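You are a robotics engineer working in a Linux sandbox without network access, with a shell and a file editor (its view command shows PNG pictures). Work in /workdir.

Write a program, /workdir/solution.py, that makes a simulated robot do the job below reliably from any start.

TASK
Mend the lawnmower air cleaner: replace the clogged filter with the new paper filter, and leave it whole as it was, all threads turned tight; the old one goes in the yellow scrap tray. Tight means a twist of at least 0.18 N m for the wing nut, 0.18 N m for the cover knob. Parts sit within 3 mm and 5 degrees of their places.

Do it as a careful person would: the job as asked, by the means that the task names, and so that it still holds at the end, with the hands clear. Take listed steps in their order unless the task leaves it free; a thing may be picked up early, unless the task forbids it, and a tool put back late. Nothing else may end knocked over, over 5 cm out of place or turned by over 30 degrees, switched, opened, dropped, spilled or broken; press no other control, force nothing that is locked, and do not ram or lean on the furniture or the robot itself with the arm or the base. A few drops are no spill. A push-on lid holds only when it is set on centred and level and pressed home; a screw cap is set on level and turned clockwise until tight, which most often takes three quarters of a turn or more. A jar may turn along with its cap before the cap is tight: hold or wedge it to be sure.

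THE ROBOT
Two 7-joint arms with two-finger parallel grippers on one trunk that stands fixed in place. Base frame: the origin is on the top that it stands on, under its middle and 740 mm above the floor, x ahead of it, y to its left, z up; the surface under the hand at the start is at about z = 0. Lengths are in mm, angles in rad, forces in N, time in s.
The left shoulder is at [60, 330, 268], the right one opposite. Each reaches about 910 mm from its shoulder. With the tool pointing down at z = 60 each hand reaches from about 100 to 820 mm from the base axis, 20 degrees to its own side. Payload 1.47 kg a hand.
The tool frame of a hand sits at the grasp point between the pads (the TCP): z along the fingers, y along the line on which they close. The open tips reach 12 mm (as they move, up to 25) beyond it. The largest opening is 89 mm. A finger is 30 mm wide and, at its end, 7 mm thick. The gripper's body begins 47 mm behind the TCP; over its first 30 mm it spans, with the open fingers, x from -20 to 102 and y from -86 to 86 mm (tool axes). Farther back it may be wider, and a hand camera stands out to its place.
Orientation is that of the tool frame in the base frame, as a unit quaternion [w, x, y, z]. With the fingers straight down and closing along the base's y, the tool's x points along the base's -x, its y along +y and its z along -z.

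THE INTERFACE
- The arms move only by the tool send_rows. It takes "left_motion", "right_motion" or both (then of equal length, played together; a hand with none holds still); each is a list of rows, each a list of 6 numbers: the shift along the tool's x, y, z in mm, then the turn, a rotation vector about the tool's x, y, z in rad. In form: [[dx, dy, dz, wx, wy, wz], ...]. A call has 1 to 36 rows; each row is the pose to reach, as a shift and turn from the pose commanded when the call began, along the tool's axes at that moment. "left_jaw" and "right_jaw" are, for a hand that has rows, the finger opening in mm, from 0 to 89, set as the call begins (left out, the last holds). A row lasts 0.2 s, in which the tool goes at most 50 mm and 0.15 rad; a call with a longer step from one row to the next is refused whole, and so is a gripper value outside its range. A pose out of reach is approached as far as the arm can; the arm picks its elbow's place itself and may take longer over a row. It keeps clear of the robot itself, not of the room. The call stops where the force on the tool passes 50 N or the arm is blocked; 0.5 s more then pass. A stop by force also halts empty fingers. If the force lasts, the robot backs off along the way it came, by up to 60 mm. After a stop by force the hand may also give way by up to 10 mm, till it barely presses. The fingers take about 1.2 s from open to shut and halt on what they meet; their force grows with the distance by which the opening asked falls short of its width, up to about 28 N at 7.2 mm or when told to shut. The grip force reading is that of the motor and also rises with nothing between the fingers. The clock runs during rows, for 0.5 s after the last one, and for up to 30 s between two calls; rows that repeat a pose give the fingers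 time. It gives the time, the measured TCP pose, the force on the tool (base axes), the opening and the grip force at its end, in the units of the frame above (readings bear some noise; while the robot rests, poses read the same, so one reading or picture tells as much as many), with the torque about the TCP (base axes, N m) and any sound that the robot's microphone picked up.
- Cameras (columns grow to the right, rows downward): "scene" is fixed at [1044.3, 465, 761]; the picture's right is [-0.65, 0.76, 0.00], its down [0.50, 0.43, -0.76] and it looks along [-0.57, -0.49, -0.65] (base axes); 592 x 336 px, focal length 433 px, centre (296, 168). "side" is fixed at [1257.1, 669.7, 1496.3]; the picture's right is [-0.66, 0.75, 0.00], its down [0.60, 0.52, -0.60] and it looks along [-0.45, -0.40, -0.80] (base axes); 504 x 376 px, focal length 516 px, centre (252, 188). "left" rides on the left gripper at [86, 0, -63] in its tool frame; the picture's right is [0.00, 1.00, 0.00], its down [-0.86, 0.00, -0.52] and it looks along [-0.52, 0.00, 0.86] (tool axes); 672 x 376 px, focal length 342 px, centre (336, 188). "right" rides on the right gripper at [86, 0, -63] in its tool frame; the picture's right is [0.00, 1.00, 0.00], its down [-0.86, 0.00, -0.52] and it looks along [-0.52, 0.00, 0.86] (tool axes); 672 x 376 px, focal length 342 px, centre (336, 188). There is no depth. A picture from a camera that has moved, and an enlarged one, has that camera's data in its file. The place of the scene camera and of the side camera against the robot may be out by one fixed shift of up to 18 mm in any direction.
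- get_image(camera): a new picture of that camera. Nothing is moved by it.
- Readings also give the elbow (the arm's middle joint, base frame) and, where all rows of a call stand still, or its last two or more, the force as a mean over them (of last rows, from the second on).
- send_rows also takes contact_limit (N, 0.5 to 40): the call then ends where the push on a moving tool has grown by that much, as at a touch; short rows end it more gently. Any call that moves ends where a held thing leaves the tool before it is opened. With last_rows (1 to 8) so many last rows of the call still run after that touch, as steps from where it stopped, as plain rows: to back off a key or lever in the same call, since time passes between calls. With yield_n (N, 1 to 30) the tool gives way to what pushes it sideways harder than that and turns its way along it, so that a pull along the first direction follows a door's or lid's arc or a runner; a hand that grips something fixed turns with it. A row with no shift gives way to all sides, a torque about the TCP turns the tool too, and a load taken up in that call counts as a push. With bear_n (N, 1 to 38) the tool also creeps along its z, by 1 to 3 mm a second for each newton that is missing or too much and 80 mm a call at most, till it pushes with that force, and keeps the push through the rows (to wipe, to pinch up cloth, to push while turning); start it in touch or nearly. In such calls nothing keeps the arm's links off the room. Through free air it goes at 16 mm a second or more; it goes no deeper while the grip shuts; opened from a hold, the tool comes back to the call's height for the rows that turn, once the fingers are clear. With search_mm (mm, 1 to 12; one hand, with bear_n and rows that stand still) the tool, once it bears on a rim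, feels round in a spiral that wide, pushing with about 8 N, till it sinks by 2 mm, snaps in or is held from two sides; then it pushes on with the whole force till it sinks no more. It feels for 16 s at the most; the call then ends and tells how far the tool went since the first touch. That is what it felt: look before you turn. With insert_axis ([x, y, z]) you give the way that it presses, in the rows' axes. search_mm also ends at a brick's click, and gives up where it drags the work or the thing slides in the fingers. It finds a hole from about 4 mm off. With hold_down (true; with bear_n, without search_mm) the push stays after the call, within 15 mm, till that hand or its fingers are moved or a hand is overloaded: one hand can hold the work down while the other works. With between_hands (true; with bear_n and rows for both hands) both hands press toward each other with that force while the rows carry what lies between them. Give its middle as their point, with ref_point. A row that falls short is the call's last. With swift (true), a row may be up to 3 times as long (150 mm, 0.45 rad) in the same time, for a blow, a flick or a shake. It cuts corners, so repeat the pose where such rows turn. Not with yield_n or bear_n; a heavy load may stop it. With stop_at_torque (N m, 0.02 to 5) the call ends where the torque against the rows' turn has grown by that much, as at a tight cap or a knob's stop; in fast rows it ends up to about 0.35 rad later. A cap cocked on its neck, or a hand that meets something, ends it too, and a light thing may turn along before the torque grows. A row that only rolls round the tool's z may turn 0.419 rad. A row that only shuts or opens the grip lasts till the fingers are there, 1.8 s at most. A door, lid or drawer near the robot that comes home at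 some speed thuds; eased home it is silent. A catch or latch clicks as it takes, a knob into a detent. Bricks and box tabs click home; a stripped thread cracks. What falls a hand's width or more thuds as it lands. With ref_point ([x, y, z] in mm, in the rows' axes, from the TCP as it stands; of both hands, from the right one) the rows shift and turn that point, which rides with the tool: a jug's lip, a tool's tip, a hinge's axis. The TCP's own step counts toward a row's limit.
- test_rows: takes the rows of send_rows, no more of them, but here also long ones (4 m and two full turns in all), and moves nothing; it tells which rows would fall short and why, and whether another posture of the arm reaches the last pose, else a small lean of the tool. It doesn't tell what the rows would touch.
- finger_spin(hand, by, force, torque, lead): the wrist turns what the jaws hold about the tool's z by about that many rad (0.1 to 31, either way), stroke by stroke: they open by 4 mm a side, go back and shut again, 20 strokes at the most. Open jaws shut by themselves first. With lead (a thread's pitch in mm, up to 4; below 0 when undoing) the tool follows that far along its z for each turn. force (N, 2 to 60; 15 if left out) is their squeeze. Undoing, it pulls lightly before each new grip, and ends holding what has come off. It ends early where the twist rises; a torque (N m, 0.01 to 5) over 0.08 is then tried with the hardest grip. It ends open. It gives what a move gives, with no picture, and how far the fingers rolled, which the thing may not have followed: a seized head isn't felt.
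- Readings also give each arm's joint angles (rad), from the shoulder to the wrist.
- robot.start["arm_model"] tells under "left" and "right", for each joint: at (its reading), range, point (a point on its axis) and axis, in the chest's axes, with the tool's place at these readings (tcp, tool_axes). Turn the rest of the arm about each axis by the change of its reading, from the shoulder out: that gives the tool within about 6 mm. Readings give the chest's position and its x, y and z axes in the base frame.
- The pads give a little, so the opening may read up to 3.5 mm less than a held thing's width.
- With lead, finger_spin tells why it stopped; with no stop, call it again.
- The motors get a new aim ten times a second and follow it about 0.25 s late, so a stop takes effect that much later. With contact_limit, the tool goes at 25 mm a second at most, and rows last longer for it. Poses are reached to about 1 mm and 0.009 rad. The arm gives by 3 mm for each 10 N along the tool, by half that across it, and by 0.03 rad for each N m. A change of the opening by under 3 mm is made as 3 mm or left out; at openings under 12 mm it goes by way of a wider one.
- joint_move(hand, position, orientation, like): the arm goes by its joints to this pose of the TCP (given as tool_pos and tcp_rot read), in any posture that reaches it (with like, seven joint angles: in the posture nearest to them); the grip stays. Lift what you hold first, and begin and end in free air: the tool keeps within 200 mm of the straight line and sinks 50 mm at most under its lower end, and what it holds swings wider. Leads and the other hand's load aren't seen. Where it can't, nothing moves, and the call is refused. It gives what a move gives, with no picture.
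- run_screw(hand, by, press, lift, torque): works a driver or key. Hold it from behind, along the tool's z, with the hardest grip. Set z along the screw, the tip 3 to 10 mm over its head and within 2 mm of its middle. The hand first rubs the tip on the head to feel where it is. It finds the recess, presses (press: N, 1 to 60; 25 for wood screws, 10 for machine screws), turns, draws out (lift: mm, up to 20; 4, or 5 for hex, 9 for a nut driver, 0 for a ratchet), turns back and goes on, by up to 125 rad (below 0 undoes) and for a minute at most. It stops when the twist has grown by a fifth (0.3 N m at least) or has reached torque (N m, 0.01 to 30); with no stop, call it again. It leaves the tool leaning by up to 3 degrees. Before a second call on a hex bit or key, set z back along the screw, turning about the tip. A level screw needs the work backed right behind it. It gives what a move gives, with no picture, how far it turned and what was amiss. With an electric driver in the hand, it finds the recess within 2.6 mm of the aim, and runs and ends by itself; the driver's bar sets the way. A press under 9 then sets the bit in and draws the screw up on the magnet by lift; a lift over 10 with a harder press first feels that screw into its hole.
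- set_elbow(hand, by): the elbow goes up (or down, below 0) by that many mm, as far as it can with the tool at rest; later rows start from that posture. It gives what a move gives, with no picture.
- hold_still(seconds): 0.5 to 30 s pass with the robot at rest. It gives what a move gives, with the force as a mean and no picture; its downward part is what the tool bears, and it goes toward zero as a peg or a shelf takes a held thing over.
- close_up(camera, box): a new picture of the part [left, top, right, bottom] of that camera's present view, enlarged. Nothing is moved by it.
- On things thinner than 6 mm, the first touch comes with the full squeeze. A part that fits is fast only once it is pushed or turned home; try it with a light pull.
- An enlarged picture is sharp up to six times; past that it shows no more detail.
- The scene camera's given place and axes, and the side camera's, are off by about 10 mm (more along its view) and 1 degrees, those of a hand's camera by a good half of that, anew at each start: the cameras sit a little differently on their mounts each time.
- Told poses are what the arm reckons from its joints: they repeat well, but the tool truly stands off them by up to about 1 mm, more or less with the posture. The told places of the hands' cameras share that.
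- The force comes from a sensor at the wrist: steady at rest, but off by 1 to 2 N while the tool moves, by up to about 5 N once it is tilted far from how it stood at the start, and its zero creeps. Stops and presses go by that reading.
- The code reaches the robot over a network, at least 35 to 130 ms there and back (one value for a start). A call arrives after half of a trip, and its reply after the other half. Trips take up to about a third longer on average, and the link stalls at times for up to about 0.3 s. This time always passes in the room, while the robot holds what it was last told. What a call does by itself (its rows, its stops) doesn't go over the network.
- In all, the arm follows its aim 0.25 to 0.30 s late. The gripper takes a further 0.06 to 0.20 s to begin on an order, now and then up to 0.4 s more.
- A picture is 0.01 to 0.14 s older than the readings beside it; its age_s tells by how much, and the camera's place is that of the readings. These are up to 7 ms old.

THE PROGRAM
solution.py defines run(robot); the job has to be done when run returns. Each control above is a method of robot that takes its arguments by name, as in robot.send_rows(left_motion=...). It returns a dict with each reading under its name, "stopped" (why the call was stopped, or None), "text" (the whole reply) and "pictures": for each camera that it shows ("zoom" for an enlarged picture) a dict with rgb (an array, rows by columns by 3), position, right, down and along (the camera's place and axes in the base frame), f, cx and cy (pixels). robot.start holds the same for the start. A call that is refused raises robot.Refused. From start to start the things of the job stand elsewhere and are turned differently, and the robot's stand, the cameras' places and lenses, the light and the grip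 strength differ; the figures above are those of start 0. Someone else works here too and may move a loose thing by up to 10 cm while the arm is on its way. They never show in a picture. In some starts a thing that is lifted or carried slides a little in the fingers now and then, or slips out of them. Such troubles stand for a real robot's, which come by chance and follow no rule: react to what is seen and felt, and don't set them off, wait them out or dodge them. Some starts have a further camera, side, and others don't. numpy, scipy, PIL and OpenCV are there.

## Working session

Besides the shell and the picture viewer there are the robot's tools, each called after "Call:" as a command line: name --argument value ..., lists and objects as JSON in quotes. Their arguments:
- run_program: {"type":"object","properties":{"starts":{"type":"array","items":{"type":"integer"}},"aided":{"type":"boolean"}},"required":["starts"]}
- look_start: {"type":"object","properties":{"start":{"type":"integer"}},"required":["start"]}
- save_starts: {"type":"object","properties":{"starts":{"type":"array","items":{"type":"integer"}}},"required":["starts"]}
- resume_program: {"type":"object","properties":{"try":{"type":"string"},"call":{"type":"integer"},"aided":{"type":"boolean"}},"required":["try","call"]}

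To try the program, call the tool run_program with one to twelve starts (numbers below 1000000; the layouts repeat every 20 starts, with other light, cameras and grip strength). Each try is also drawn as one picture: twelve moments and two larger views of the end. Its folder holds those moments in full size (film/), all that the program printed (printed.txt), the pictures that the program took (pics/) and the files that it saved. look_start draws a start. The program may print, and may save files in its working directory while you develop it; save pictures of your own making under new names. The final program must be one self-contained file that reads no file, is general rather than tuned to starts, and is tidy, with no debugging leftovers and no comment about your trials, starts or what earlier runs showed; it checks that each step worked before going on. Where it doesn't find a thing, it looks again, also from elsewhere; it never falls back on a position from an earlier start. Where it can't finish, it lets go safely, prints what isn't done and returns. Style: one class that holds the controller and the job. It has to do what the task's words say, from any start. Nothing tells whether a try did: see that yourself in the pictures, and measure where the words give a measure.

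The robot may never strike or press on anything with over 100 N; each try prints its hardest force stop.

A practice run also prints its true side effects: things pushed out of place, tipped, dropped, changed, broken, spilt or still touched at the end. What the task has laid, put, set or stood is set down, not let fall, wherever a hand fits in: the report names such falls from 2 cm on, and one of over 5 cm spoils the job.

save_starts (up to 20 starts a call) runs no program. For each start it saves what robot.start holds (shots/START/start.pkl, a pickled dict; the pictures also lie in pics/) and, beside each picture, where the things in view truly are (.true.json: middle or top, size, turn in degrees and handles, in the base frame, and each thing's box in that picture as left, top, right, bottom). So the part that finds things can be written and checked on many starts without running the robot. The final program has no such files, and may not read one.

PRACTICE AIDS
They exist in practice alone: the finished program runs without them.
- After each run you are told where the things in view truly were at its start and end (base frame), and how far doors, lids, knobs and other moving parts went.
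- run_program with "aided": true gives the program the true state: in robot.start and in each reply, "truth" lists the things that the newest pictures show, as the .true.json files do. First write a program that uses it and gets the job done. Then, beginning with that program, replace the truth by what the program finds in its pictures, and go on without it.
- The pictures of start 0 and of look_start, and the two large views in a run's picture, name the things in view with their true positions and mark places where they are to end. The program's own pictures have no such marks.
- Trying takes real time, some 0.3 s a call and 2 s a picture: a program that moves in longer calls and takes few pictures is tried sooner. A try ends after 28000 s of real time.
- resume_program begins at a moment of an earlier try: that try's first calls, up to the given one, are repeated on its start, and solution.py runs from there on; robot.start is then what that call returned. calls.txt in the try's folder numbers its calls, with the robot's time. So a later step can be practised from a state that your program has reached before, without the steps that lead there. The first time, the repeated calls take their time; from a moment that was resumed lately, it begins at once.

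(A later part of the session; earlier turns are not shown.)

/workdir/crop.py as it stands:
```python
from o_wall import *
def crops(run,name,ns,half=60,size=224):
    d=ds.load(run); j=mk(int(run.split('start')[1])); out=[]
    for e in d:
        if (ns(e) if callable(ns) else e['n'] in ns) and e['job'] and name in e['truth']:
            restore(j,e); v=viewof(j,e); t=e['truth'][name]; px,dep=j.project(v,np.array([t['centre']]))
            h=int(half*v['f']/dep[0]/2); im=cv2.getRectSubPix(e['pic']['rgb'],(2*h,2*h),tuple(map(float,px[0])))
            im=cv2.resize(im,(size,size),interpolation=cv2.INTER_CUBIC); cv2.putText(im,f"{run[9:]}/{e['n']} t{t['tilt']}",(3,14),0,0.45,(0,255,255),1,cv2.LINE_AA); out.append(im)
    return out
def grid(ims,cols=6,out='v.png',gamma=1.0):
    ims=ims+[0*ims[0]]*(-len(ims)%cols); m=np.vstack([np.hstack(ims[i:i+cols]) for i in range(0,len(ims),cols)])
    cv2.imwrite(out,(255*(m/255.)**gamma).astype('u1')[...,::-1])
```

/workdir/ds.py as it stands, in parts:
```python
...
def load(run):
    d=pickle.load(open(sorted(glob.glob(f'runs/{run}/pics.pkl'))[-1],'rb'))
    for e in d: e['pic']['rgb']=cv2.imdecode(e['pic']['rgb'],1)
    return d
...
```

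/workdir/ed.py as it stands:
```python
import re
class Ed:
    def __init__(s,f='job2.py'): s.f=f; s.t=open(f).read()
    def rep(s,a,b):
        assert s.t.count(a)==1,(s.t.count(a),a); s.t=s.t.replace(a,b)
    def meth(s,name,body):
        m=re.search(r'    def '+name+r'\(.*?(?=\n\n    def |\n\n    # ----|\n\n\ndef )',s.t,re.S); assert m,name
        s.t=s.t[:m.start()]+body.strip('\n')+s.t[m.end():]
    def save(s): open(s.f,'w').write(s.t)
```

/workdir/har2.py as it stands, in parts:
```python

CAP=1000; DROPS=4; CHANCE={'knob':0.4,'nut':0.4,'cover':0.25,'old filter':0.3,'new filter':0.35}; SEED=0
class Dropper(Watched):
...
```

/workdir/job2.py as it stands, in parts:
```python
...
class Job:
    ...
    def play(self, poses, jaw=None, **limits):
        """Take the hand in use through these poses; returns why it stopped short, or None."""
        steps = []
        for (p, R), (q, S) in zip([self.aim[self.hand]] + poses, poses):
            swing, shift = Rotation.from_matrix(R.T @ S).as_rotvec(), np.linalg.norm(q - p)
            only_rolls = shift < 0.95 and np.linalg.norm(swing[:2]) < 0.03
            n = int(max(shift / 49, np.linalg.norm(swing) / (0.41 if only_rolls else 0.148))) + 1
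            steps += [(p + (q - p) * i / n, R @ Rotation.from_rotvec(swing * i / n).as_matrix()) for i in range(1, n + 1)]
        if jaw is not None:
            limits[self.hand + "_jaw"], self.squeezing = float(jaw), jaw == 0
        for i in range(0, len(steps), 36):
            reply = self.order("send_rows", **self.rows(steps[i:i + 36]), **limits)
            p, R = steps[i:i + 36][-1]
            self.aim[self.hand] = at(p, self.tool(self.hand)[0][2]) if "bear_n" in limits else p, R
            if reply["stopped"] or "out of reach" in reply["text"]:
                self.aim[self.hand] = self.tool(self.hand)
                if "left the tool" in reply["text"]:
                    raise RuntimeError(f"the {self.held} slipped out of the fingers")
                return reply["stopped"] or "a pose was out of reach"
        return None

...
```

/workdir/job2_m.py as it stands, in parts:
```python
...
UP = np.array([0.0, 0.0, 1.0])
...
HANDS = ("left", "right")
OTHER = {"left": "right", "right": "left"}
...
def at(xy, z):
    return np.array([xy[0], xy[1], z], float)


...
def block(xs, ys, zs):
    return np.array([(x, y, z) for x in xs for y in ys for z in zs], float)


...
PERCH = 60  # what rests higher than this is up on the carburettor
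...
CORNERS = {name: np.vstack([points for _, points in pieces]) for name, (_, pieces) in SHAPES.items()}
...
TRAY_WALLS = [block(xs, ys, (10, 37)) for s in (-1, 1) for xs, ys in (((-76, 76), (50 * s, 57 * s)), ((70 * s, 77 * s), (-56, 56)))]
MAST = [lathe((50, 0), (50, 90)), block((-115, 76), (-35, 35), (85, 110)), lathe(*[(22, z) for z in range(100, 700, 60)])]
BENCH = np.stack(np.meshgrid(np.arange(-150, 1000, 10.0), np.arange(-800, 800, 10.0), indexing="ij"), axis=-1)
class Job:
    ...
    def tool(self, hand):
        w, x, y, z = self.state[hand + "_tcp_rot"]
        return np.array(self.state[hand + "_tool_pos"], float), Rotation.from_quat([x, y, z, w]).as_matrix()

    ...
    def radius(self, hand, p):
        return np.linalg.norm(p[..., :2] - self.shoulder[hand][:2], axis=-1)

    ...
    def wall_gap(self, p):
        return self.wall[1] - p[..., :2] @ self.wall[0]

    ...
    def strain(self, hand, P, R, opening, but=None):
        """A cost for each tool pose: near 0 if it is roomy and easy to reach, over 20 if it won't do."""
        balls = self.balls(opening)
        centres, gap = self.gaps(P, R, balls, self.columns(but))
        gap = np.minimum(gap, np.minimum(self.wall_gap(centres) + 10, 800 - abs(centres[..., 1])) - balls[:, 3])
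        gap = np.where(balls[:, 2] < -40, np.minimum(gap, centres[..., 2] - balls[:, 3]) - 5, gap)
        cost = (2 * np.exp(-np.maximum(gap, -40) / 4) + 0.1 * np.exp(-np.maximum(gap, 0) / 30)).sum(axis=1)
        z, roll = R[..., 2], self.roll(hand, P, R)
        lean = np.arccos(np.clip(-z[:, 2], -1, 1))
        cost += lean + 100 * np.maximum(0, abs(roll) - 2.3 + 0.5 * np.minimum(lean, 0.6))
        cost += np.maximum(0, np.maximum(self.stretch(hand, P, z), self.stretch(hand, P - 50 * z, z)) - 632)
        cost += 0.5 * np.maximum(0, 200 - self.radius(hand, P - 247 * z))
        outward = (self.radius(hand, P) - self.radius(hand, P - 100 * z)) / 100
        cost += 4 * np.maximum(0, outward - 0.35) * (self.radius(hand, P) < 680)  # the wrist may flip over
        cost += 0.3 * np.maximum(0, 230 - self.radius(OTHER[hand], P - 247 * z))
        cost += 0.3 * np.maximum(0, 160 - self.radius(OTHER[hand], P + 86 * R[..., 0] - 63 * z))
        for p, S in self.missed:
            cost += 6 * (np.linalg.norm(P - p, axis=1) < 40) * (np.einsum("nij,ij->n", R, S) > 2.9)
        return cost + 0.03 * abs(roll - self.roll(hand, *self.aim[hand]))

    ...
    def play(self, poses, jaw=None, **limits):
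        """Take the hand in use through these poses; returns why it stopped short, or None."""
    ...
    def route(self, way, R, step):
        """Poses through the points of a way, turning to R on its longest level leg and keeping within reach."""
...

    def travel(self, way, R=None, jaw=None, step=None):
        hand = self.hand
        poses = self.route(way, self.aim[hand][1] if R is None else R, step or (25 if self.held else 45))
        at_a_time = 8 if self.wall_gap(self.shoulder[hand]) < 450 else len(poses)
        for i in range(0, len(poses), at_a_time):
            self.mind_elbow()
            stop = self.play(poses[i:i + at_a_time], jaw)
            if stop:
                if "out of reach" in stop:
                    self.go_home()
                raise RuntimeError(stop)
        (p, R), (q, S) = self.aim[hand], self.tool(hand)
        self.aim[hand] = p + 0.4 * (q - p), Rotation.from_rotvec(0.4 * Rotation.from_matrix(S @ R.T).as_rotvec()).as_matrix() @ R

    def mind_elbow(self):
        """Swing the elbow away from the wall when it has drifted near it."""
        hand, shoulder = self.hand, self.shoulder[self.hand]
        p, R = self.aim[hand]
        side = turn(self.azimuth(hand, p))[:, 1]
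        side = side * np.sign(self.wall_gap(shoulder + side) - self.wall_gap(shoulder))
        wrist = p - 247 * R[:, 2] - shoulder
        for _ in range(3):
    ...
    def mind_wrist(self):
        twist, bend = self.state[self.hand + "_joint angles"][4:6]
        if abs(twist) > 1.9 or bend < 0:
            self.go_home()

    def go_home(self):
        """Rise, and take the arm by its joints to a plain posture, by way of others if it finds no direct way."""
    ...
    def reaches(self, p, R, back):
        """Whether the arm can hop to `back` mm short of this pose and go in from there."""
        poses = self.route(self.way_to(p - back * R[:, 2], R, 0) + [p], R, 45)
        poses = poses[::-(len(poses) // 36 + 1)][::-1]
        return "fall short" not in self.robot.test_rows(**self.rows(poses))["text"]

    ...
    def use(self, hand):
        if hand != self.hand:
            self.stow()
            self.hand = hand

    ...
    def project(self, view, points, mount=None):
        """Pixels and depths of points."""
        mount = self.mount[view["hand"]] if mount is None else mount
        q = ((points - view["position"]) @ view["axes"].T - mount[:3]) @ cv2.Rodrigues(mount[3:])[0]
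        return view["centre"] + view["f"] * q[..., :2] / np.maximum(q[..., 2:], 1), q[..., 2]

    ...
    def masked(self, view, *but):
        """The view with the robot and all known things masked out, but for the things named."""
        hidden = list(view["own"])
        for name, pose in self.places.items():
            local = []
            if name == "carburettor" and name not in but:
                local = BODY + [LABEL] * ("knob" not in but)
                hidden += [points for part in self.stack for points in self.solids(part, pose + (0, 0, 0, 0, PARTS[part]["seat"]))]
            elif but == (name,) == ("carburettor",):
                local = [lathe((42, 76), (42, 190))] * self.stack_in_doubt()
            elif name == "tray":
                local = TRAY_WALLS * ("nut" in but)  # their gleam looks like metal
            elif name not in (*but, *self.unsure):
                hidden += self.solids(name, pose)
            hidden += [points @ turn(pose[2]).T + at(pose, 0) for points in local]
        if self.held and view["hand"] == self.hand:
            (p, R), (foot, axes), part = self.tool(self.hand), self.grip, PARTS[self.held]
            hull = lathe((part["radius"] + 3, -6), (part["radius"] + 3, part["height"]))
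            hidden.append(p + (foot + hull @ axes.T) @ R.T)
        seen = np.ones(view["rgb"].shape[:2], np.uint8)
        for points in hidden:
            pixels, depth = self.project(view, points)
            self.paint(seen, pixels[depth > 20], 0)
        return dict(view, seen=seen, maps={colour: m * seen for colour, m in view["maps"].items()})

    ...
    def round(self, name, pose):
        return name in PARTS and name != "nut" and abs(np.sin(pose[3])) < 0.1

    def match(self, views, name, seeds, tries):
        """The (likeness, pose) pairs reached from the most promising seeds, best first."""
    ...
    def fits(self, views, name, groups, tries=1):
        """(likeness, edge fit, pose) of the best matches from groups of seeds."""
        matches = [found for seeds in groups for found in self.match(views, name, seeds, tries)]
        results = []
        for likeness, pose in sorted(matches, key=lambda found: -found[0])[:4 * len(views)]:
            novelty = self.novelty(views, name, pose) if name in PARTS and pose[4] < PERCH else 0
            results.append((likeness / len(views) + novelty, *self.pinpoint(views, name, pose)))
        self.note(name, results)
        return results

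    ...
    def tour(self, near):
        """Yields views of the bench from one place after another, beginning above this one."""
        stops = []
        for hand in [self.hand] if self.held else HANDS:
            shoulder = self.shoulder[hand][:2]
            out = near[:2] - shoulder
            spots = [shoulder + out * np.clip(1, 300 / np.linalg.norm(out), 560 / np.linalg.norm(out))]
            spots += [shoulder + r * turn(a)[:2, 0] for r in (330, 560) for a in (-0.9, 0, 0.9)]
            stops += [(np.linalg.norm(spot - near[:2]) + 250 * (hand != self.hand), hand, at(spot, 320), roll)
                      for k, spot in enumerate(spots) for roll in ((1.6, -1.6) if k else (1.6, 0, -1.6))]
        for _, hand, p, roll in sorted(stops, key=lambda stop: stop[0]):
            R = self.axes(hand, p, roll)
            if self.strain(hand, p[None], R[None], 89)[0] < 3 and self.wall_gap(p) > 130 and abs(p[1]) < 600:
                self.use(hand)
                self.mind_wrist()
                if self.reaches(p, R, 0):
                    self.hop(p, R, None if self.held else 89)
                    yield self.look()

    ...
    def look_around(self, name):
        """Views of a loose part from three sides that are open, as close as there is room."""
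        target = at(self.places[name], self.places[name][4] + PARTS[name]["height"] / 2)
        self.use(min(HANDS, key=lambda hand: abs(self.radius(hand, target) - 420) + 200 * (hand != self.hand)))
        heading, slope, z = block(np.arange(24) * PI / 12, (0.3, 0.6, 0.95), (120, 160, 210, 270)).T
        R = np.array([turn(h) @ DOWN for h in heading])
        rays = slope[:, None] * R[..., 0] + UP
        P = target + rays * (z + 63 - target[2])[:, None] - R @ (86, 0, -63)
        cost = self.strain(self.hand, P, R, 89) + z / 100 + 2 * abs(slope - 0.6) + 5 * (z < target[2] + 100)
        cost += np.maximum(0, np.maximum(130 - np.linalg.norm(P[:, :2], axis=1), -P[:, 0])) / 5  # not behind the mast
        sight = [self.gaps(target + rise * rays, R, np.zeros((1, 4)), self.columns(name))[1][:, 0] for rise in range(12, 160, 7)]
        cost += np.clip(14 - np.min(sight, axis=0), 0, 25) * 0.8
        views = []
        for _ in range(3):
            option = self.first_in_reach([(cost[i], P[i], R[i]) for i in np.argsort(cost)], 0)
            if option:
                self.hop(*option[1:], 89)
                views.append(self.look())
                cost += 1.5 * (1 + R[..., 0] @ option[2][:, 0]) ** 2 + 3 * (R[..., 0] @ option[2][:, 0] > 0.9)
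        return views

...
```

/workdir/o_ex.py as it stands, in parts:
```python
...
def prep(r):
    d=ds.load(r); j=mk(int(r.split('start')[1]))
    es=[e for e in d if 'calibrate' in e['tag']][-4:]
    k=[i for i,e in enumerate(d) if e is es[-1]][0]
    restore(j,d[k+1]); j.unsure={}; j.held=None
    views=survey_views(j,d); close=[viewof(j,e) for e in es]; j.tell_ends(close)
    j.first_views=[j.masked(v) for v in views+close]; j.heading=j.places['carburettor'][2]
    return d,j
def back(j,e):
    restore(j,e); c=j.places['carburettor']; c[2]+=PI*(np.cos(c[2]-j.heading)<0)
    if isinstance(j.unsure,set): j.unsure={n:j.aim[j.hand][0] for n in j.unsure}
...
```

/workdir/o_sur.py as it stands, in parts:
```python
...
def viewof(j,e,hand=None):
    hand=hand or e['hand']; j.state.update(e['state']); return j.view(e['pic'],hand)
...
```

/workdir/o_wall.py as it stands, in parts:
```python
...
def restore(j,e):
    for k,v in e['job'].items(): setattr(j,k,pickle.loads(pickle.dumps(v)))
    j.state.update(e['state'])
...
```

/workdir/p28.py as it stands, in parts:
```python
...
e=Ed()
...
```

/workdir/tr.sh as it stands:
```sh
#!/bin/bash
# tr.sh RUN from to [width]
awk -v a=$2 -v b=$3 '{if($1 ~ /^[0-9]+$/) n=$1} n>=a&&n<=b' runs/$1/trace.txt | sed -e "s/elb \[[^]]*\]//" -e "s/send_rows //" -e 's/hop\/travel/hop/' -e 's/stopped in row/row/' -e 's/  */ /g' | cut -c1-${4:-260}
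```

```bash
cd /workdir && ./tr.sh 054_start218 140 250 260 | grep -v "test_rows.*every row" | awk '/NOTE/{if(c++<1)print;next}{c=0;print}' | awk 'NR<22 || NR>75' | cut -c1-240; python - <<'EOF'
from crop import *
ims=crops('054_start218','nut',lambda e:205<e['n']<250,160)
grid(ims[:12],6,gamma=0.7)
EOF
```

```text
140 359.1 l unscrew/lift/<genexpr>/slide [198.1 -13.1 182.8] lean 0.0 q [0.1 1. 1.5] F [-0.8, -0.2, 0.2] Tz 0.0 w 15.2 nut in-hand [-0. -0. 19.] tilt 0 yaw 3.0 
141 360.6 l fetch/unscrew/lift/travel [197.6 -12.5 209.2] lean 0.0 q [0.1 1. 1.5] F [-0.6, 0.0, 0.1] Tz 0.0 w 15.2 nut in-hand [-1. 0. 18.] tilt 0 yaw 3.0 
142 361.6 l remove/set_down/hop [198.1 -12.8 221.3] lean 0.0 q [0.1 1.1 1.5] F [-0.8, 0.3, 0.3] Tz 0.01 w 15.2 nut in-hand [-0. 0. 18.] tilt 0 yaw 3.0 
143 363.3 l remove/set_down/hop [234.1 85.1 221.6] lean 0.0 q [0.1 1.1 1.3] F [-0.3, -0.3, 0.8] Tz -0.01 w 35.2 nut in-hand [-112. 29. 204.] tilt 131 yaw 150.0 ['heard: thud']
TROUBLE slip
144 364.7 l recover/jaws [233.8 84.7 221.8] lean 0.0 q [0.1 1.1 1.3] F [-0.8, 0.2, 0.5] Tz 0.01 w 0.0 nut in-hand [-111. 28. 204.] tilt 131 yaw 150.0 
145 369.6 hold_still l recover [233.8 84.6 221.8] lean 0.0 q [0.1 1.1 1.3] F [-0.7, 0.1, 0.4] Tz 0.01 w 0.0 nut in-hand [-111. 28. 204.] tilt 131 yaw 150.0 
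146 371.2 l recover/jaws [233.8 84.7 221.7] lean 0.0 q [0.1 1.1 1.3] F [-0.8, 0.1, 0.5] Tz 0.01 w 45.5 None 
147 get_image fetch/examine/examine/look taken
 NOTE nut 0.33 0.09 d[-8.5 46.4] h130/150.0 tip0.0 z12 | 0.37 0.15 d[-12.3 48. ] h108/150.0 tip1.6 z12 | 0.36 0.17 d[-3.8 50.8] h107/150.0 tip2.3 z12 | 0.30 0.12 d[-5.4 47.2] h141/150.0 tip3.1 z12
148 378.1 l view_carburettor/look_at_stud/hop [186.7 -9.3 227.8] lean 0.0 q [0.1 1.1 0.8] F [-0.5, -0.2, -0.2] Tz 0.01 w 45.5 None 
149 get_image on_stud/view_carburettor/look_at_stud/look taken
 NOTE carburettor 0.60 0.32 d[-0.3 -0.8] h287/-73.0 tip0.0 z0 | 0.60 0.33 d[-0.3 -0.8] h287/-73.0 tip0.0 z0
150 381.7 l view_carburettor/look_at_stud/hop [202.4 -1.6 228.4] lean 0.0 q [-0. 1.1 -0.8] F [-0.9, 0.0, 0.5] Tz 0.02 w 45.5 None 
151 get_image on_stud/view_carburettor/look_at_stud/look taken
 NOTE carburettor 0.60 0.37 d[-0.5 -0.6] h286/-73.0 tip0.0 z0 | 0.60 0.37 d[-0.5 -0.6] h286/-73.0 tip0.0 z0
152 get_image fetch/examine/examine/look taken
 NOTE nut 0.20 0.22 d[102.2 22. ] h42/150.0 tip1.6 z130 | 0.20 0.20 d[102.6 46.7] h-9/150.0 tip1.6 z130 | 0.19 0.22 d[100. 17.8] h172/150.0 tip2.3 z130 | 0.14 0.15 d[76.5 20.7] h2/150.0 tip2.3 z130
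154 386.6 l <genexpr>/tour/hop [234. 85.4 319.4] lean 0.01 q [-0.1 1.4 -1.5] F [0.0, 0.1, 0.2] Tz 0.0 w 88.8 None 
155 get_image sightings/<genexpr>/tour/look taken
 NOTE nut 0.12 0.07 d[110.6 -9.3] h29/150.0 tip0.0 z12 | 0.11 0.12 d[117.3 -8.6] h211/150.0 tip1.6 z12 | 0.07 0.10 d[107.6 -5.4] h38/150.0 tip3.1 z12 | 0.09 0.11 d[114. -10.4] h57/150.0 tip2.3 z12
 NOTE nut 0.19 0.24 d[-2.3 -0.9] h250/150.0 tip2.3 z12 | 0.12 0.13 d[ 9.2 -1.6] h134/150.0 tip0.0 z12 | 0.12 0.13 d[ 7.7 -3.4] h25/150.0 tip0.0 z12 | 0.22 0.16 d[-1.1 4. ] h249/150.0 tip-1.6 z12 | 0.12 0.12 d[13. -1.2] h238/150.0 tip-1.6 z1
221 test_rows fetch/pick/first_in_reach/reaches right hand would fall short: row 16, 17, 18, 19, 20, 21, 22, 23, 24 (row 16: the arm would meet the other arm; short by 2.0 mm and 0.07 rad; another posture of the arm reaches the last pose)
222 588.8 r fetch/pick/first_in_reach/go_home [127.4 -3.6 329.7] lean 0.0 q [ 0.1 1.4 -2.4] F [0.6, 0.6, -0.1] Tz 0.0 w 88.8 None 
223 592.3 joint_move r pick/first_in_reach/go_home/take_posture [ 361.2 -165.5 394. ] lean 0.0 q [ 0. 1.6 -0. ] F [0.5, 0.3, -0.2] Tz 0.0 w 88.8 None 
TROUBLE no way of reaching the nut was found
225 598.1 r examine/look_around/hop [131.6 15.5 118.9] lean 0.01 q [ 0.1 0.8 -1.3] F [0.8, 0.0, -0.3] Tz 0.0 w 88.8 None 
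226 get_image examine/examine/look_around/look taken
228 602.2 r examine/look_around/hop [219.9 86.1 160.2] lean 0.0 q [0. 0.9 0.4] F [0.9, 0.3, -0.3] Tz 0.01 w 88.8 None 
229 get_image examine/examine/look_around/look taken
231 607.5 r examine/look_around/hop [131.1 6.4 120.1] lean 0.0 q [ 0.1 0.8 -2.1] F [0.5, 0.1, 0.1] Tz 0.01 w 88.8 None 
232 get_image examine/examine/look_around/look taken
 NOTE nut 0.20 0.15 d[ 8.4 -1.1] h82/150.0 tip0.0 z12 | 0.21 0.25 d[-2.3 -0. ] h244/150.0 tip2.3 z12 | 0.21 0.24 d[-2.3 0.3] h239/150.0 tip2.3 z12 | 0.17 0.16 d[-1.2 -6. ] h141/150.0 tip1.6 z12 | 0.16 0.12 d[ 8.4 -1.2] h-27/150.0 tip0.0 z12
234 619.8 r fetch/pick/hop [150.4 49. 73.1] lean 0.75 q [-0.1 1.6 0. ] F [-0.1, 0.2, -3.2] Tz -0.11 w 41.2 None 
235 620.6 r remove/fetch/pick/travel [150.3 49.1 73.3] lean 0.75 q [-0.1 1.6 0. ] F [0.7, 1.6, -4.6] Tz -0.06 w 41.2 None 
236 623.2 r remove/fetch/pick/slide [146.1 33.8 58.3] lean 0.75 q [-0.1 1.5 0. ] F [-0.7, 2.4, -4.0] Tz -0.04 w 40.7 None row 10 (right hand): the force on the tool changed by as much as was asked; the commanded pose now lies on the row's l
TROUBLE the fingers touched something on the way to the nut
237 626.2 r recover [155.3 73.1 102.4] lean 0.75 q [-0.1 1.7 0. ] F [1.0, 0.4, -0.7] Tz -0.09 w 41.2 None 
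240 629.8 r examine/look_around/hop [132.2 16.4 121. ] lean 0.01 q [ 0.1 0.8 -1.3] F [0.8, 0.4, -0.1] Tz 0.02 w 88.8 None 
241 get_image examine/examine/look_around/look taken
243 634.2 r examine/look_around/hop [189.7 58.6 210.6] lean 0.0 q [0.1 1. 0.4] F [0.4, 0.4, -0.1] Tz 0.01 w 88.8 None 
244 get_image examine/examine/look_around/look taken
246 640.1 r examine/look_around/hop [130.2 7.4 120.3] lean 0.0 q [ 0.1 0.8 -2.1] F [1.1, 0.6, 0.1] Tz 0.02 w 88.8 None 
247 get_image examine/examine/look_around/look taken
 NOTE nut 0.19 0.15 d[ 8.4 -1.5] h54/149.0 tip0.0 z12 | 0.16 0.11 d[ 8.3 -1.7] h-35/149.0 tip0.0 z12 | 0.21 0.25 d[-2.1 0.1] h244/149.0 tip2.3 z12 | 0.13 0.17 d[-7.3 -1.8] h248/149.0 tip1.6 z12 | 0.19 0.17 d[-7.3 -1.8] h248/149.0 tip1.6 z12
248 649.7 r fetch/pick/first_in_reach/go_home [130.3 7.7 329.9] lean 0.0 q [ 0.1 1.4 -2.1] F [1.0, 0.1, -0.3] Tz 0.01 w 88.8 None 
249 652.8 joint_move r pick/first_in_reach/go_home/take_posture [ 360.6 -166. 394.1] lean 0.01 q [ 0. 1.6 -0. ] F [0.8, 0.6, -0.2] Tz 0.01 w 88.8 None 
TROUBLE no way of reaching the nut was found
250 get_image fetch/examine/examine/look taken
 NOTE nut 0.10 0.13 d[ 24.1 -115.1] h11/149.0 tip0.0 z12 | -0.02 0.15 d[ 23. -115.4] h4/149.0 tip1.6 z12 | 0.02 0.22 d[ 22.4 -115.7] h373/149.0 tip-1.6 z12 | 0.02 0.21 d[ 22.2 -115.8] h13/149.0 tip-1.6 z12
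```

View /workdir/v.png

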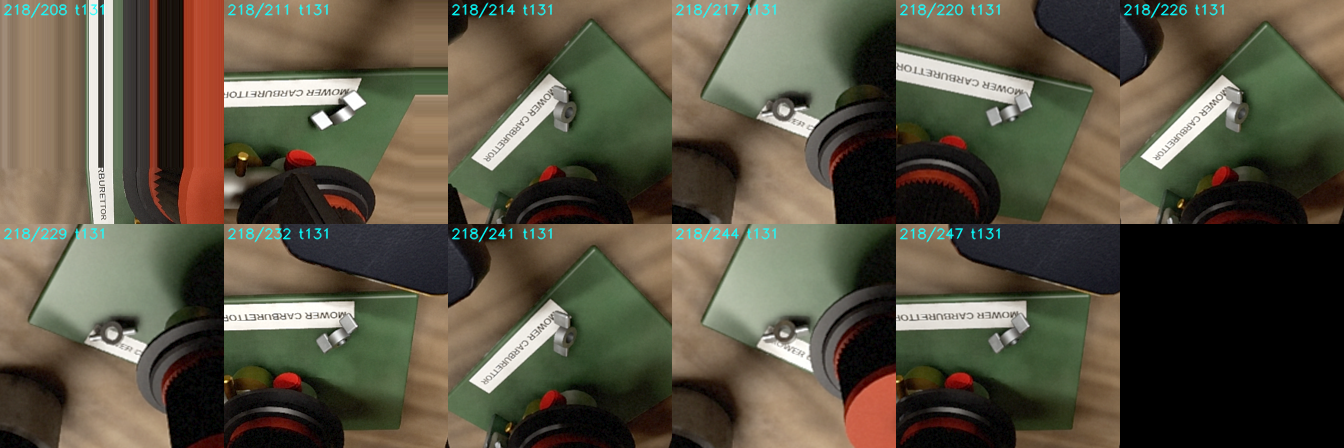

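```bash
cd /workdir && cat > t_x.py <<'EOF'
from o_ex import *
import sys
run,name=sys.argv[1:3]; ns=list(map(int,sys.argv[3:]))
d,j=prep(run); ims=[]
for e in d:
    if e['job'] and any(n-7<=e['n']<=n for n in ns) and name in e['job']['places']:
        back(j,e); v=viewof(j,e); p=j.places[name]; px,dep=j.project(v,np.array([at(p,p[4]+7)])); h=int(160*v['f']/dep[0]/2)
        im=cv2.resize(cv2.getRectSubPix(e['pic']['rgb'],(2*h,2*h),tuple(map(float,px[0]))),(224,224),interpolation=cv2.INTER_CUBIC); cv2.putText(im,f"{e['n']} {p[:2].round()}",(3,14),0,0.45,(0,255,255),1,cv2.LINE_AA); ims.append(im)
grid(ims[:18],6,gamma=0.7)
EOF
python t_x.py 054_start218 nut 429 600; awk '{if($1 ~ /^[0-9]+$/) n=$1} (n==429||n==600)' runs/054_start218/trace.txt | cut -c1-200
```

```text
429 get_image examine/examine/look_around/look taken
   NOTE nut 0.12 0.17 d[342.5 206.9] h76/149.0 tip1.6 z0 | 0.13 0.18 d[348.6 207.9] h296/149.0 tip-1.6 z0 | 0.29 0.21 d[401.2 210.7] h97/149.0 tip3.1 z0 | 0.11 0.18 d[344.2 205.8] h104/149.0 tip0.0 z0
600 get_image examine/examine/look_around/look taken
   NOTE nut 0.14 0.19 d[343.6 207.2] h78/149.0 tip1.6 z0 | 0.15 0.19 d[345.6 207.4] h78/149.0 tip1.6 z0 | 0.12 0.18 d[345.1 207.5] h295/149.0 tip-1.6 z0 | 0.15 0.24 d[354.4 204.9] h97/149.0 tip3.1 z0 
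```

View /workdir/v.png

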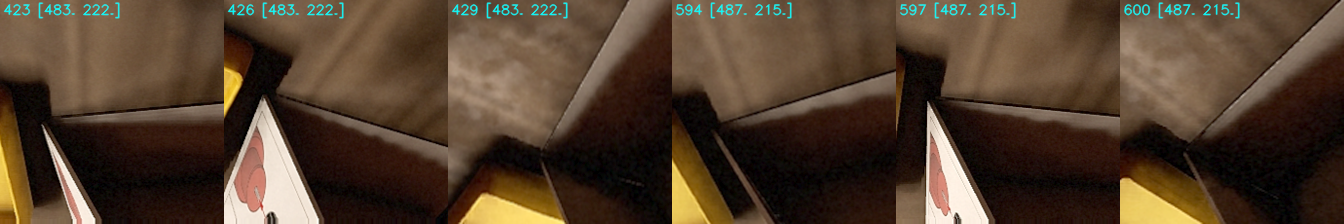

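```bash
cd /workdir && cat > p29.py <<'EOF'
from ed import *
e=Ed()
e.rep('''MAST = [''','''EASEL = np.vstack([CORNERS["leaflet"], block(np.linspace(-216, 216, 9), (-96, 0, 100), [0])])
MAST = [''')
e.rep('''            elif name not in (*but, *self.unsure):''','''            elif name == "leaflet" and self.unsure:
                local = [EASEL]
            elif name not in (*but, *self.unsure):''')
e.rep('''        for likeness, pose in sorted(matches, key=lambda found: -found[0])[:4 * len(views)]:''',
'''        matches = [found for found in matches if found[1][4] < PERCH or np.linalg.norm((found[1] - self.places["carburettor"])[:2]) < 30]
        for likeness, pose in sorted(matches, key=lambda found: -found[0])[:4 * len(views)]:''')
e.rep('''        matches = [found for seeds in groups for found in self.match(views, name, seeds, tries)]
        results = []
        matches = [found for found in matches if found[1][4] < PERCH or np.linalg.norm((found[1] - self.places["carburettor"])[:2]) < 30]
''','''        matches = [(likeness, pose) for seeds in groups for likeness, pose in self.match(views, name, seeds, tries)
                   if pose[4] < PERCH or np.linalg.norm((pose - self.places["carburettor"])[:2]) < 30]
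        results = []
''')
e.rep('''        for p, S in self.missed:
            cost += 6 * (np.linalg.norm(P - p, axis=1) < 40)''','''        cost += 0.5 * np.maximum(0, 130 - self.wall_gap(P - 322 * z))  # the wrist, once the hand has backed off
        if hand == self.hand:  # else the hand in use will make way
            other, wrist = self.aim[OTHER[hand]][0], P - 247 * z
            arm = [P, P - 120 * z] + [wrist + share * (self.shoulder[hand] + 400 * UP - wrist) for share in (0, 0.2, 0.4)]
            cost += 0.3 * np.maximum(0, 190 - np.min([np.hypot(np.linalg.norm((q - other)[:, :2], axis=1),
                                                               2 * np.maximum(0, other[2] - 30 - q[:, 2])) for q in arm], axis=0))
        for p, S in self.missed:
            cost += 6 * (np.linalg.norm(P - p, axis=1) < 50)''')
e.meth('travel','''
    def travel(self, way, R=None, jaw=None, step=None):
        """Follow a way through free air; if something stops the arm, it backs off and that goal is shunned from then on."""
        hand, start = self.hand, self.aim[self.hand]
        poses = self.route(way, start[1] if R is None else R, step or (25 if self.held else 45))
        at_a_time = 8 if self.wall_gap(self.shoulder[hand]) < 450 else len(poses)
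        for i in range(0, len(poses), at_a_time):
            self.mind_elbow()
            stop = self.play(poses[i:i + at_a_time], jaw)
            if stop:
                self.missed.append(poses[-1])
                if "out of reach" in stop:
                    self.go_home()
                else:
                    p, R = self.aim[hand]
                    done = np.argmin([np.linalg.norm(q - p) + 100 * np.linalg.norm(S - R) for q, S in poses])
                    self.play(([start] + poses[:done])[:-6:-1])
                raise RuntimeError(stop)
        (p, R), (q, S) = self.aim[hand], self.tool(hand)
        self.aim[hand] = p + 0.4 * (q - p), Rotation.from_rotvec(0.4 * Rotation.from_matrix(S @ R.T).as_rotvec()).as_matrix() @ R
''')
e.rep('''            if self.strain(hand, p[None], R[None], 89)[0] < 3 and self.wall_gap(p) > 130 and abs(p[1]) < 600:
                self.use(hand)
                self.mind_wrist()
                if self.reaches(p, R, 0):''','''            if self.strain(hand, p[None], R[None], 89)[0] < 3 and abs(p[1]) < 600:
                self.use(hand)
                self.mind_wrist()
                if self.strain(hand, p[None], R[None], 89)[0] < 3 and self.reaches(p, R, 0):''')
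e.rep('''        self.use(min(HANDS, key=lambda hand: abs(self.radius(hand, target) - 420) + 200 * (hand != self.hand)))
''','''        hindered = np.linalg.norm((target - self.aim[OTHER[self.hand]][0])[:2]) < 200
        self.use(min(HANDS, key=lambda hand: abs(self.radius(hand, target) - 420) + (hand != self.hand) * (-400 if hindered else 200)))
''')
e.save()
EOF
python p29.py && cat > t_oa.py <<'EOF'
# cost of the other-arm and wall terms over the poses of normal runs
import re,glob,sys
from o_ex import *
for r in sorted(glob.glob('runs/03[5-8]_*'))+sorted(glob.glob('runs/054_*')):
    try: d=ds.load(r[5:])
    except Exception as x: continue
    j=mk(int(r.split('start')[1])); worst=(999,); ww=(999,)
    for e in d:
        if not e['job'] or 'carburettor' not in e['job']['places'] or e['tag']=='survey': continue
        restore(j,e); hand=j.hand; P,R=j.tool(hand); P=P[None]; z=R[:,2][None]
        other, wrist = j.aim[OTHER[hand]][0], P - 247 * z
        arm = [P, P - 120 * z] + [wrist + share * (j.shoulder[hand] + 400 * UP - wrist) for share in (0, 0.2, 0.4)]
        g=np.min([np.hypot(np.linalg.norm((q - other)[:, :2], axis=1), 2 * np.maximum(0, other[2] - 30 - q[:, 2])) for q in arm])
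        worst=min(worst,(round(g),e['n'],e['tag'][-30:])); ww=min(ww,(round(j.wall_gap(P-322*z)[0]),e['n'],e['tag'][-30:]))
    if worst[0]<260 or ww[0]<200: print(r[5:],worst,ww)
EOF
python t_oa.py
```

```text
037_start142 (156, 137, 'fetch/pick/locate/look') (298, 137, 'fetch/pick/locate/look')
038_start108 (116, 571, 'fetch/examine/look_around/look') (232, 849, 'fetch/examine/look_around/look')
038_start13 (427, 138, 'fetch/pick/locate/look') (183, 138, 'fetch/pick/locate/look')
054_start202 (79, 360, 'sightings/<genexpr>/tour/look') (186, 130, 'amine/examine/look_around/look')
054_start211 (371, 607, 'amine/examine/look_around/look') (86, 771, 'amine/examine/look_around/look')
054_start218 (482, 577, 'amine/examine/look_around/look') (98, 429, 'amine/examine/look_around/look')
```

```bash
cd /workdir && for r in runs/03[5-8]_*; do s=${r##*start}; echo -n "$((s%20)) "; grep -m3 "use/stow/hop" $r/trace.txt | tail -n+1 | awk '$1<9' | tail -1 | sed -e 's/send_rows//' -e 's/use.stow.hop.travel//' | cut -c1-100; done | sort -n | awk '!s[$1]++'; sed -n '/def stow/,/def use/p' job2.py
```

```text
1 1 11 5 25.2  l  [388.  667.  400.5] lean 0.0 q [-0.   1.6  2. ] elb [ 97. 368. 561.] F [-0.4, 0.1, -0.3] 
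2 5 23.8  r  [ 373.4 -197.   400.2] lean 0.01 q [0.3 1.7 1.7] elb [ -31. -258.  542.] F [-0.1, -0.1, -
3 5 27.6  l  [388.8 667.7 400.5] lean 0.0 q [0.  1.6 2. ] elb [ 99. 370. 560.] F [-0.1, -0.2, 0.3] Tz 
8 5 26.8  l  [387.  667.8 399.3] lean 0.01 q [0.  1.6 2. ] elb [ 97. 369. 561.] F [0.4, -0.2, 0.1] Tz 
12 5 26.2  l  [388.5 667.5 398.8] lean 0.0 q [0.  1.6 2. ] elb [ 99. 369. 561.] F [0.1, 0.1, 0.4] Tz -0
13 5 26.5  r  [ 387.  -668.   400.3] lean 0.0 q [-0.   1.6  2. ] elb [  98. -369.  561.] F [-0.2, 0.1, 
14 5 26.1  r  [ 387.  -667.4  399.5] lean 0.0 q [-0.   1.6  2. ] elb [  97. -368.  561.] F [0.4, -0.7, 
15 5 27.3  l  [387.9 667.2 399.7] lean 0.0 q [-0.   1.6  2. ] elb [ 98. 369. 561.] F [0.5, 0.2, 0.0] Tz
16 5 26.7  l  [387.4 667.7 400.2] lean 0.0 q [0.  1.6 2. ] elb [ 99. 370. 560.] F [0.0, -0.2, 0.0] Tz 0
17 5 26.6  r  [ 387.7 -668.3  399.4] lean 0.01 q [0.  1.6 2. ] elb [  98. -370.  561.] F [-0.2, -0.1, 0
18 5 26.1  r  [ 388.2 -667.   401. ] lean 0.0 q [0.  1.6 2. ] elb [  97. -368.  561.] F [-0.1, -0.1, 0.
19 5 26.4  l  [386.6 667.5 400.9] lean 0.0 q [-0.   1.6  2. ] elb [ 97. 369. 561.] F [0.1, -0.2, 0.5] T
    def stow(self):
        """Put the hand in use out of the other one's way."""
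        hand = self.hand
        side = np.sign(self.shoulder[hand][1])
        spots = [at(self.shoulder[hand] + r * turn(side * a)[:, 0], 400) for r in (340, 470) for a in np.arange(-0.4, 1.45, 0.2)]
        poses = [(p, self.axes(hand, p, roll)) for p in spots for roll in np.linspace(-2, 2, 9) if abs(p[1]) < 680]
        P, R = map(np.array, zip(*poses))
        cost = self.strain(hand, P, R, 89) + np.maximum(0, 190 - self.wall_gap(P)) / 10
        cost -= (np.linalg.norm(P[:, :2] - self.places["carburettor"][:2], axis=1) + self.radius(hand, P)) / 200
        self.hop(*poses[np.argmin(cost)], 89)
        if self.wall_gap(self.shoulder[hand]) > 450:
            self.order("set_elbow", hand=hand, by=150)

    def use(self, hand):
```

```bash
cd /workdir && python - <<'EOF'
from ed import *
e=Ed()
e.rep('''[:, 0], 400) for r in (340, 470) for a in''','''[:, 0], z) for r, z in ((340, 530), (470, 400)) for a in''')
e.save()
EOF
sed -i 's/^CAP=1000/CAP=800/' har2.py; cp job2.py job2_n.py; cat job2.py dbg2.py har2.py > solution.py
```

```text
(no output)
```

Call:
run_program --starts '[202,205,200,206,212,216]' --aided true

```text
start 202: the program ran to its end; ended at 149 s after 67 calls; force stops 0; side effects: none; picture: runs/055_start202/film.png
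truly, at the start (base frame, mm): mower carburettor middle [151.0, 113.0, 84.0], turned -151.0 degrees; paper filter middle [235.0, -147.0, 26.0], turned 63.0 degrees; air filter cover middle [151.0, 113.0, 113.0], turned -151.0 degrees; cover knob middle [151.0, 113.0, 163.0], turned -151.0 degrees; yellow scrap tray top [301.0, -21.0, 4.0], turned -38.0 degrees; leaflet middle [537.0, -75.0, 133.0], turned -137.0 degrees; yellow scrap tray middle [301.0, -21.0, 18.0], turned -38.0 degrees; pliers middle [211.0, 355.0, 8.0], turned -137.0 degrees
truly, at the end (base frame, mm): mower carburettor middle [151.0, 113.0, 84.0], turned -151.0 degrees; paper filter middle [235.0, -147.0, 26.0], turned 63.0 degrees; air filter cover middle [151.0, 113.0, 113.0], turned -151.0 degrees; cover knob middle [151.0, 113.0, 163.0], turned -151.0 degrees; yellow scrap tray top [301.0, -21.0, 4.0], turned -38.0 degrees; pliers middle [211.0, 355.0, 8.0], turned -137.0 degrees
 {c6 stopped in row 8 (right hand): the arm was block} {c12 stopped in row 8 (right hand): the arm was block} {c18 stopped in row 8 (right hand): the arm was block} {c25 stopped in row 5 (right hand): the arm was block} {c32 stopped in row 6 (right hand): the arm was block} {c39 stopped in row 6 (right hand): the arm was block} {c46 stopped in row 8 (right hand): the arm was block} {c53 stopped in row 8 (right hand): the arm was block} {c60 stopped in row 8 (right hand): the arm was block} {c66 stopped in row 8 (right hand): the arm was block}Not done: find the things, take off the knob, take off the cover, take off the nut, put the old filter in the tray, fit the new filter, fit the nut, fit the cover, fit the knob.
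main left calls 67 sim 148.8 cpu 62

start 205: the program ran to its end; ended at 1348 s after 744 calls; force stops 0; side effects: none; picture: runs/055_start205/film.png
truly, at the start (base frame, mm): mower carburettor middle [605.0, -64.0, 84.0], turned -160.0 degrees; paper filter middle [408.0, 71.0, 26.0], turned 61.0 degrees; air filter cover middle [605.0, -64.0, 113.0], turned -160.0 degrees; cover knob middle [605.0, -64.0, 163.0], turned -160.0 degrees; yellow scrap tray top [820.0, -108.0, 4.0], turned 180.0 degrees; leaflet middle [704.0, -318.0, 133.0], turned 170.0 degrees
truly, at the end (base frame, mm): mower carburettor middle [605.0, -64.0, 84.0], turned -160.0 degrees; paper filter middle [604.0, -65.0, 104.0], turned 63.0 degrees; air filter cover middle [605.0, -64.0, 113.0], turned -156.0 degrees; cover knob middle [605.0, -64.0, 164.0], turned 39.0 degrees; clogged filter middle [820.0, -107.0, 30.0], turned -103.0 degrees; yellow scrap tray top [820.0, -108.0, 4.0], turned -180.0 degrees; leaflet middle [704.0, -318.0, 133.0], turned 170.0 degrees; yellow scrap tray middle [820.0, -108.0, 18.0], turned -180.0 degrees; pliers middle [800.0, 202.0, 8.0], turned 178.0 degrees

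 c133 nut: 131 0
 c250 new filter: 0
 c303 nut: 0
 c346 nut: 90P<71> 90P 131 131 {c507 the fingers touched something on the way to the } 131 131 90 0The new filter is fitted, both threads are tight and the old filter is in the tray.
main right calls 744 sim 1347.6 cpu 134

start 200: the program ran to its end; ended at 930 s after 653 calls; force stops 0; side effects: none; picture: runs/055_start200/film.png
truly, at the start (base frame, mm): mower carburettor middle [591.0, -50.0, 84.0], turned 177.0 degrees; paper filter middle [389.0, 72.0, 26.0], turned -1.0 degrees; air filter cover middle [591.0, -50.0, 113.0], turned 177.0 degrees; cover knob middle [591.0, -50.0, 163.0], turned 177.0 degrees; yellow scrap tray top [820.0, -108.0, 4.0], turned 180.0 degrees
truly, at the end (base frame, mm): mower carburettor middle [591.0, -50.0, 84.0], turned 177.0 degrees; paper filter middle [389.0, 72.0, 26.0], turned -1.0 degrees; air filter cover middle [590.0, -50.0, 129.0], turned 176.0 degrees; cover knob middle [399.0, -51.0, 10.0], turned 16.0 degrees; clogged filter middle [591.0, -50.0, 104.0], turned 177.0 degrees; yellow scrap tray top [820.0, -108.0, 4.0], turned 180.0 degrees; leaflet middle [600.0, -311.0, 133.0], turned -178.0 degrees; yellow scrap tray middle [820.0, -108.0, 18.0], turned 180.0 degrees; pliers middle [800.0, 202.0, 8.0], turned 178.0 degrees

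 c56 knob: [stud 168 t0]
 c97 cover: [stud 129 t11] {c157 the carburettor could not be located} {c232 the carburettor could not be located} {c307 the carburettor could not be located} {c361 the carburettor could not be located} {c415 the carburettor could not be located} {c469 the carburettor could not be located} {c523 the carburettor could not be located} {c577 the carburettor could not be located} {c652 the carburettor could not be located}Not done: take off the cover, take off the nut, put the old filter in the tray, fit the new filter, fit the nut, fit the cover, fit the knob.
main right calls 653 sim 930.1 cpu 172

start 206: the program ran to its end; ended at 873 s after 404 calls; force stops 0; side effects: ac cover was dropped, not set down; ac clogged was dropped, not set down; picture: runs/055_start206/film.png
truly, at the start (base frame, mm): mower carburettor middle [612.0, 73.0, 84.0], turned 180.0 degrees; paper filter middle [444.0, 65.0, 26.0], turned -142.0 degrees; air filter cover middle [612.0, 73.0, 113.0], turned 180.0 degrees; cover knob middle [612.0, 73.0, 163.0], turned 180.0 degrees; yellow scrap tray top [820.0, -108.0, 4.0], turned 180.0 degrees; leaflet middle [560.0, -316.0, 133.0], turned -172.0 degrees
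truly, at the end (base frame, mm): mower carburettor middle [612.0, 73.0, 84.0], turned 180.0 degrees; paper filter middle [613.0, 73.0, 104.0], turned -10.0 degrees; air filter cover middle [613.0, 73.0, 113.0], turned 173.0 degrees; cover knob middle [612.0, 73.0, 164.0], turned 16.0 degrees; clogged filter middle [819.0, -112.0, 30.0], turned -120.0 degrees; yellow scrap tray top [820.0, -108.0, 4.0], turned 180.0 degrees; leaflet middle [560.0, -316.0, 133.0], turned -172.0 degrees; pliers middle [800.0, 202.0, 8.0], turned 178.0 degrees; yellow scrap tray middle [820.0, -108.0, 18.0], turned 180.0 degrees
 {c3 stopped in row 8 (right hand): the arm was block}
 c65 cover: [stud 113 t0]
 c148 old filter: [stud 104 t0]
 c165 old filter: [stud 104 t0]
 c182 old filter: 0 {c213 the old filter slipped out of the fingers} 0The new filter is fitted, both threads are tight and the old filter is in the tray.
main left calls 404 sim 873.2 cpu 42

start 212: the program ran to its end; ended at 1131 s after 620 calls; force stops 0; side effects: none; picture: runs/055_start212/film.png
truly, at the start (base frame, mm): mower carburettor middle [228.0, 14.0, 84.0], turned -164.0 degrees; paper filter middle [248.0, -196.0, 26.0], turned -171.0 degrees; air filter cover middle [228.0, 14.0, 113.0], turned -164.0 degrees; cover knob middle [228.0, 14.0, 163.0], turned -164.0 degrees; yellow scrap tray top [515.0, 150.0, 4.0], turned -135.0 degrees; yellow scrap tray middle [515.0, 150.0, 18.0], turned -135.0 degrees; pliers middle [282.0, 355.0, 8.0], turned -137.0 degrees; leaflet middle [627.0, -33.0, 133.0], turned -130.0 degrees
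truly, at the end (base frame, mm): mower carburettor middle [227.0, 14.0, 84.0], turned -164.0 degrees; paper filter middle [227.0, 14.0, 104.0], turned 173.0 degrees; air filter cover middle [227.0, 14.0, 113.0], turned -168.0 degrees; cover knob middle [227.0, 14.0, 164.0], turned 28.0 degrees; clogged filter middle [516.0, 151.0, 30.0], turned -111.0 degrees; yellow scrap tray top [515.0, 150.0, 4.0], turned -135.0 degrees; yellow scrap tray middle [515.0, 150.0, 18.0], turned -135.0 degrees; leaflet middle [627.0, -33.0, 133.0], turned -130.0 degrees

 c57 knob: 90 0
 c128 knob: 180 90 0
 c232 knob: 180 90 0
 c332 knob: 0The new filter is fitted, both threads are tight and the old filter is in the tray.
main right calls 620 sim 1130.6 cpu 54

start 216: the program ran to its end; ended at 1091 s after 593 calls; force stops 0; side effects: none; picture: runs/055_start216/film.png
truly, at the start (base frame, mm): mower carburettor middle [207.0, 41.0, 84.0], turned -180.0 degrees; paper filter middle [260.0, -195.0, 26.0], turned -152.0 degrees; air filter cover middle [207.0, 41.0, 113.0], turned -180.0 degrees; cover knob middle [207.0, 41.0, 163.0], turned -180.0 degrees; yellow scrap tray top [515.0, 150.0, 4.0], turned -135.0 degrees; yellow scrap tray middle [515.0, 150.0, 18.0], turned -135.0 degrees; pliers middle [282.0, 355.0, 8.0], turned -137.0 degrees; leaflet middle [564.0, -156.0, 133.0], turned -135.0 degrees
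truly, at the end (base frame, mm): mower carburettor middle [226.0, 47.0, 84.0], turned -156.0 degrees; paper filter middle [226.0, 46.0, 104.0], turned 161.0 degrees; air filter cover middle [226.0, 47.0, 113.0], turned 138.0 degrees; cover knob middle [226.0, 47.0, 164.0], turned -115.0 degrees; clogged filter middle [514.0, 147.0, 30.0], turned -90.0 degrees; yellow scrap tray top [521.0, 152.0, 4.0], turned -135.0 degrees; yellow scrap tray middle [521.0, 152.0, 18.0], turned -135.0 degrees; pliers middle [282.0, 355.0, 8.0], turned -137.0 degrees; leaflet middle [564.0, -156.0, 133.0], turned -135.0 degrees

 c56 knob: 180 90 0
 c171 cover: 90
 c272 nut: [stud 144 t0] {c295 the grip missed the nut} [stud 144 t0] {c319 the nut slipped out of the fingers}
 c358 old filter: 90 0The new filter is fitted, both threads are tight and the old filter is in the tray.
main right calls 593 sim 1090.5 cpu 60
```

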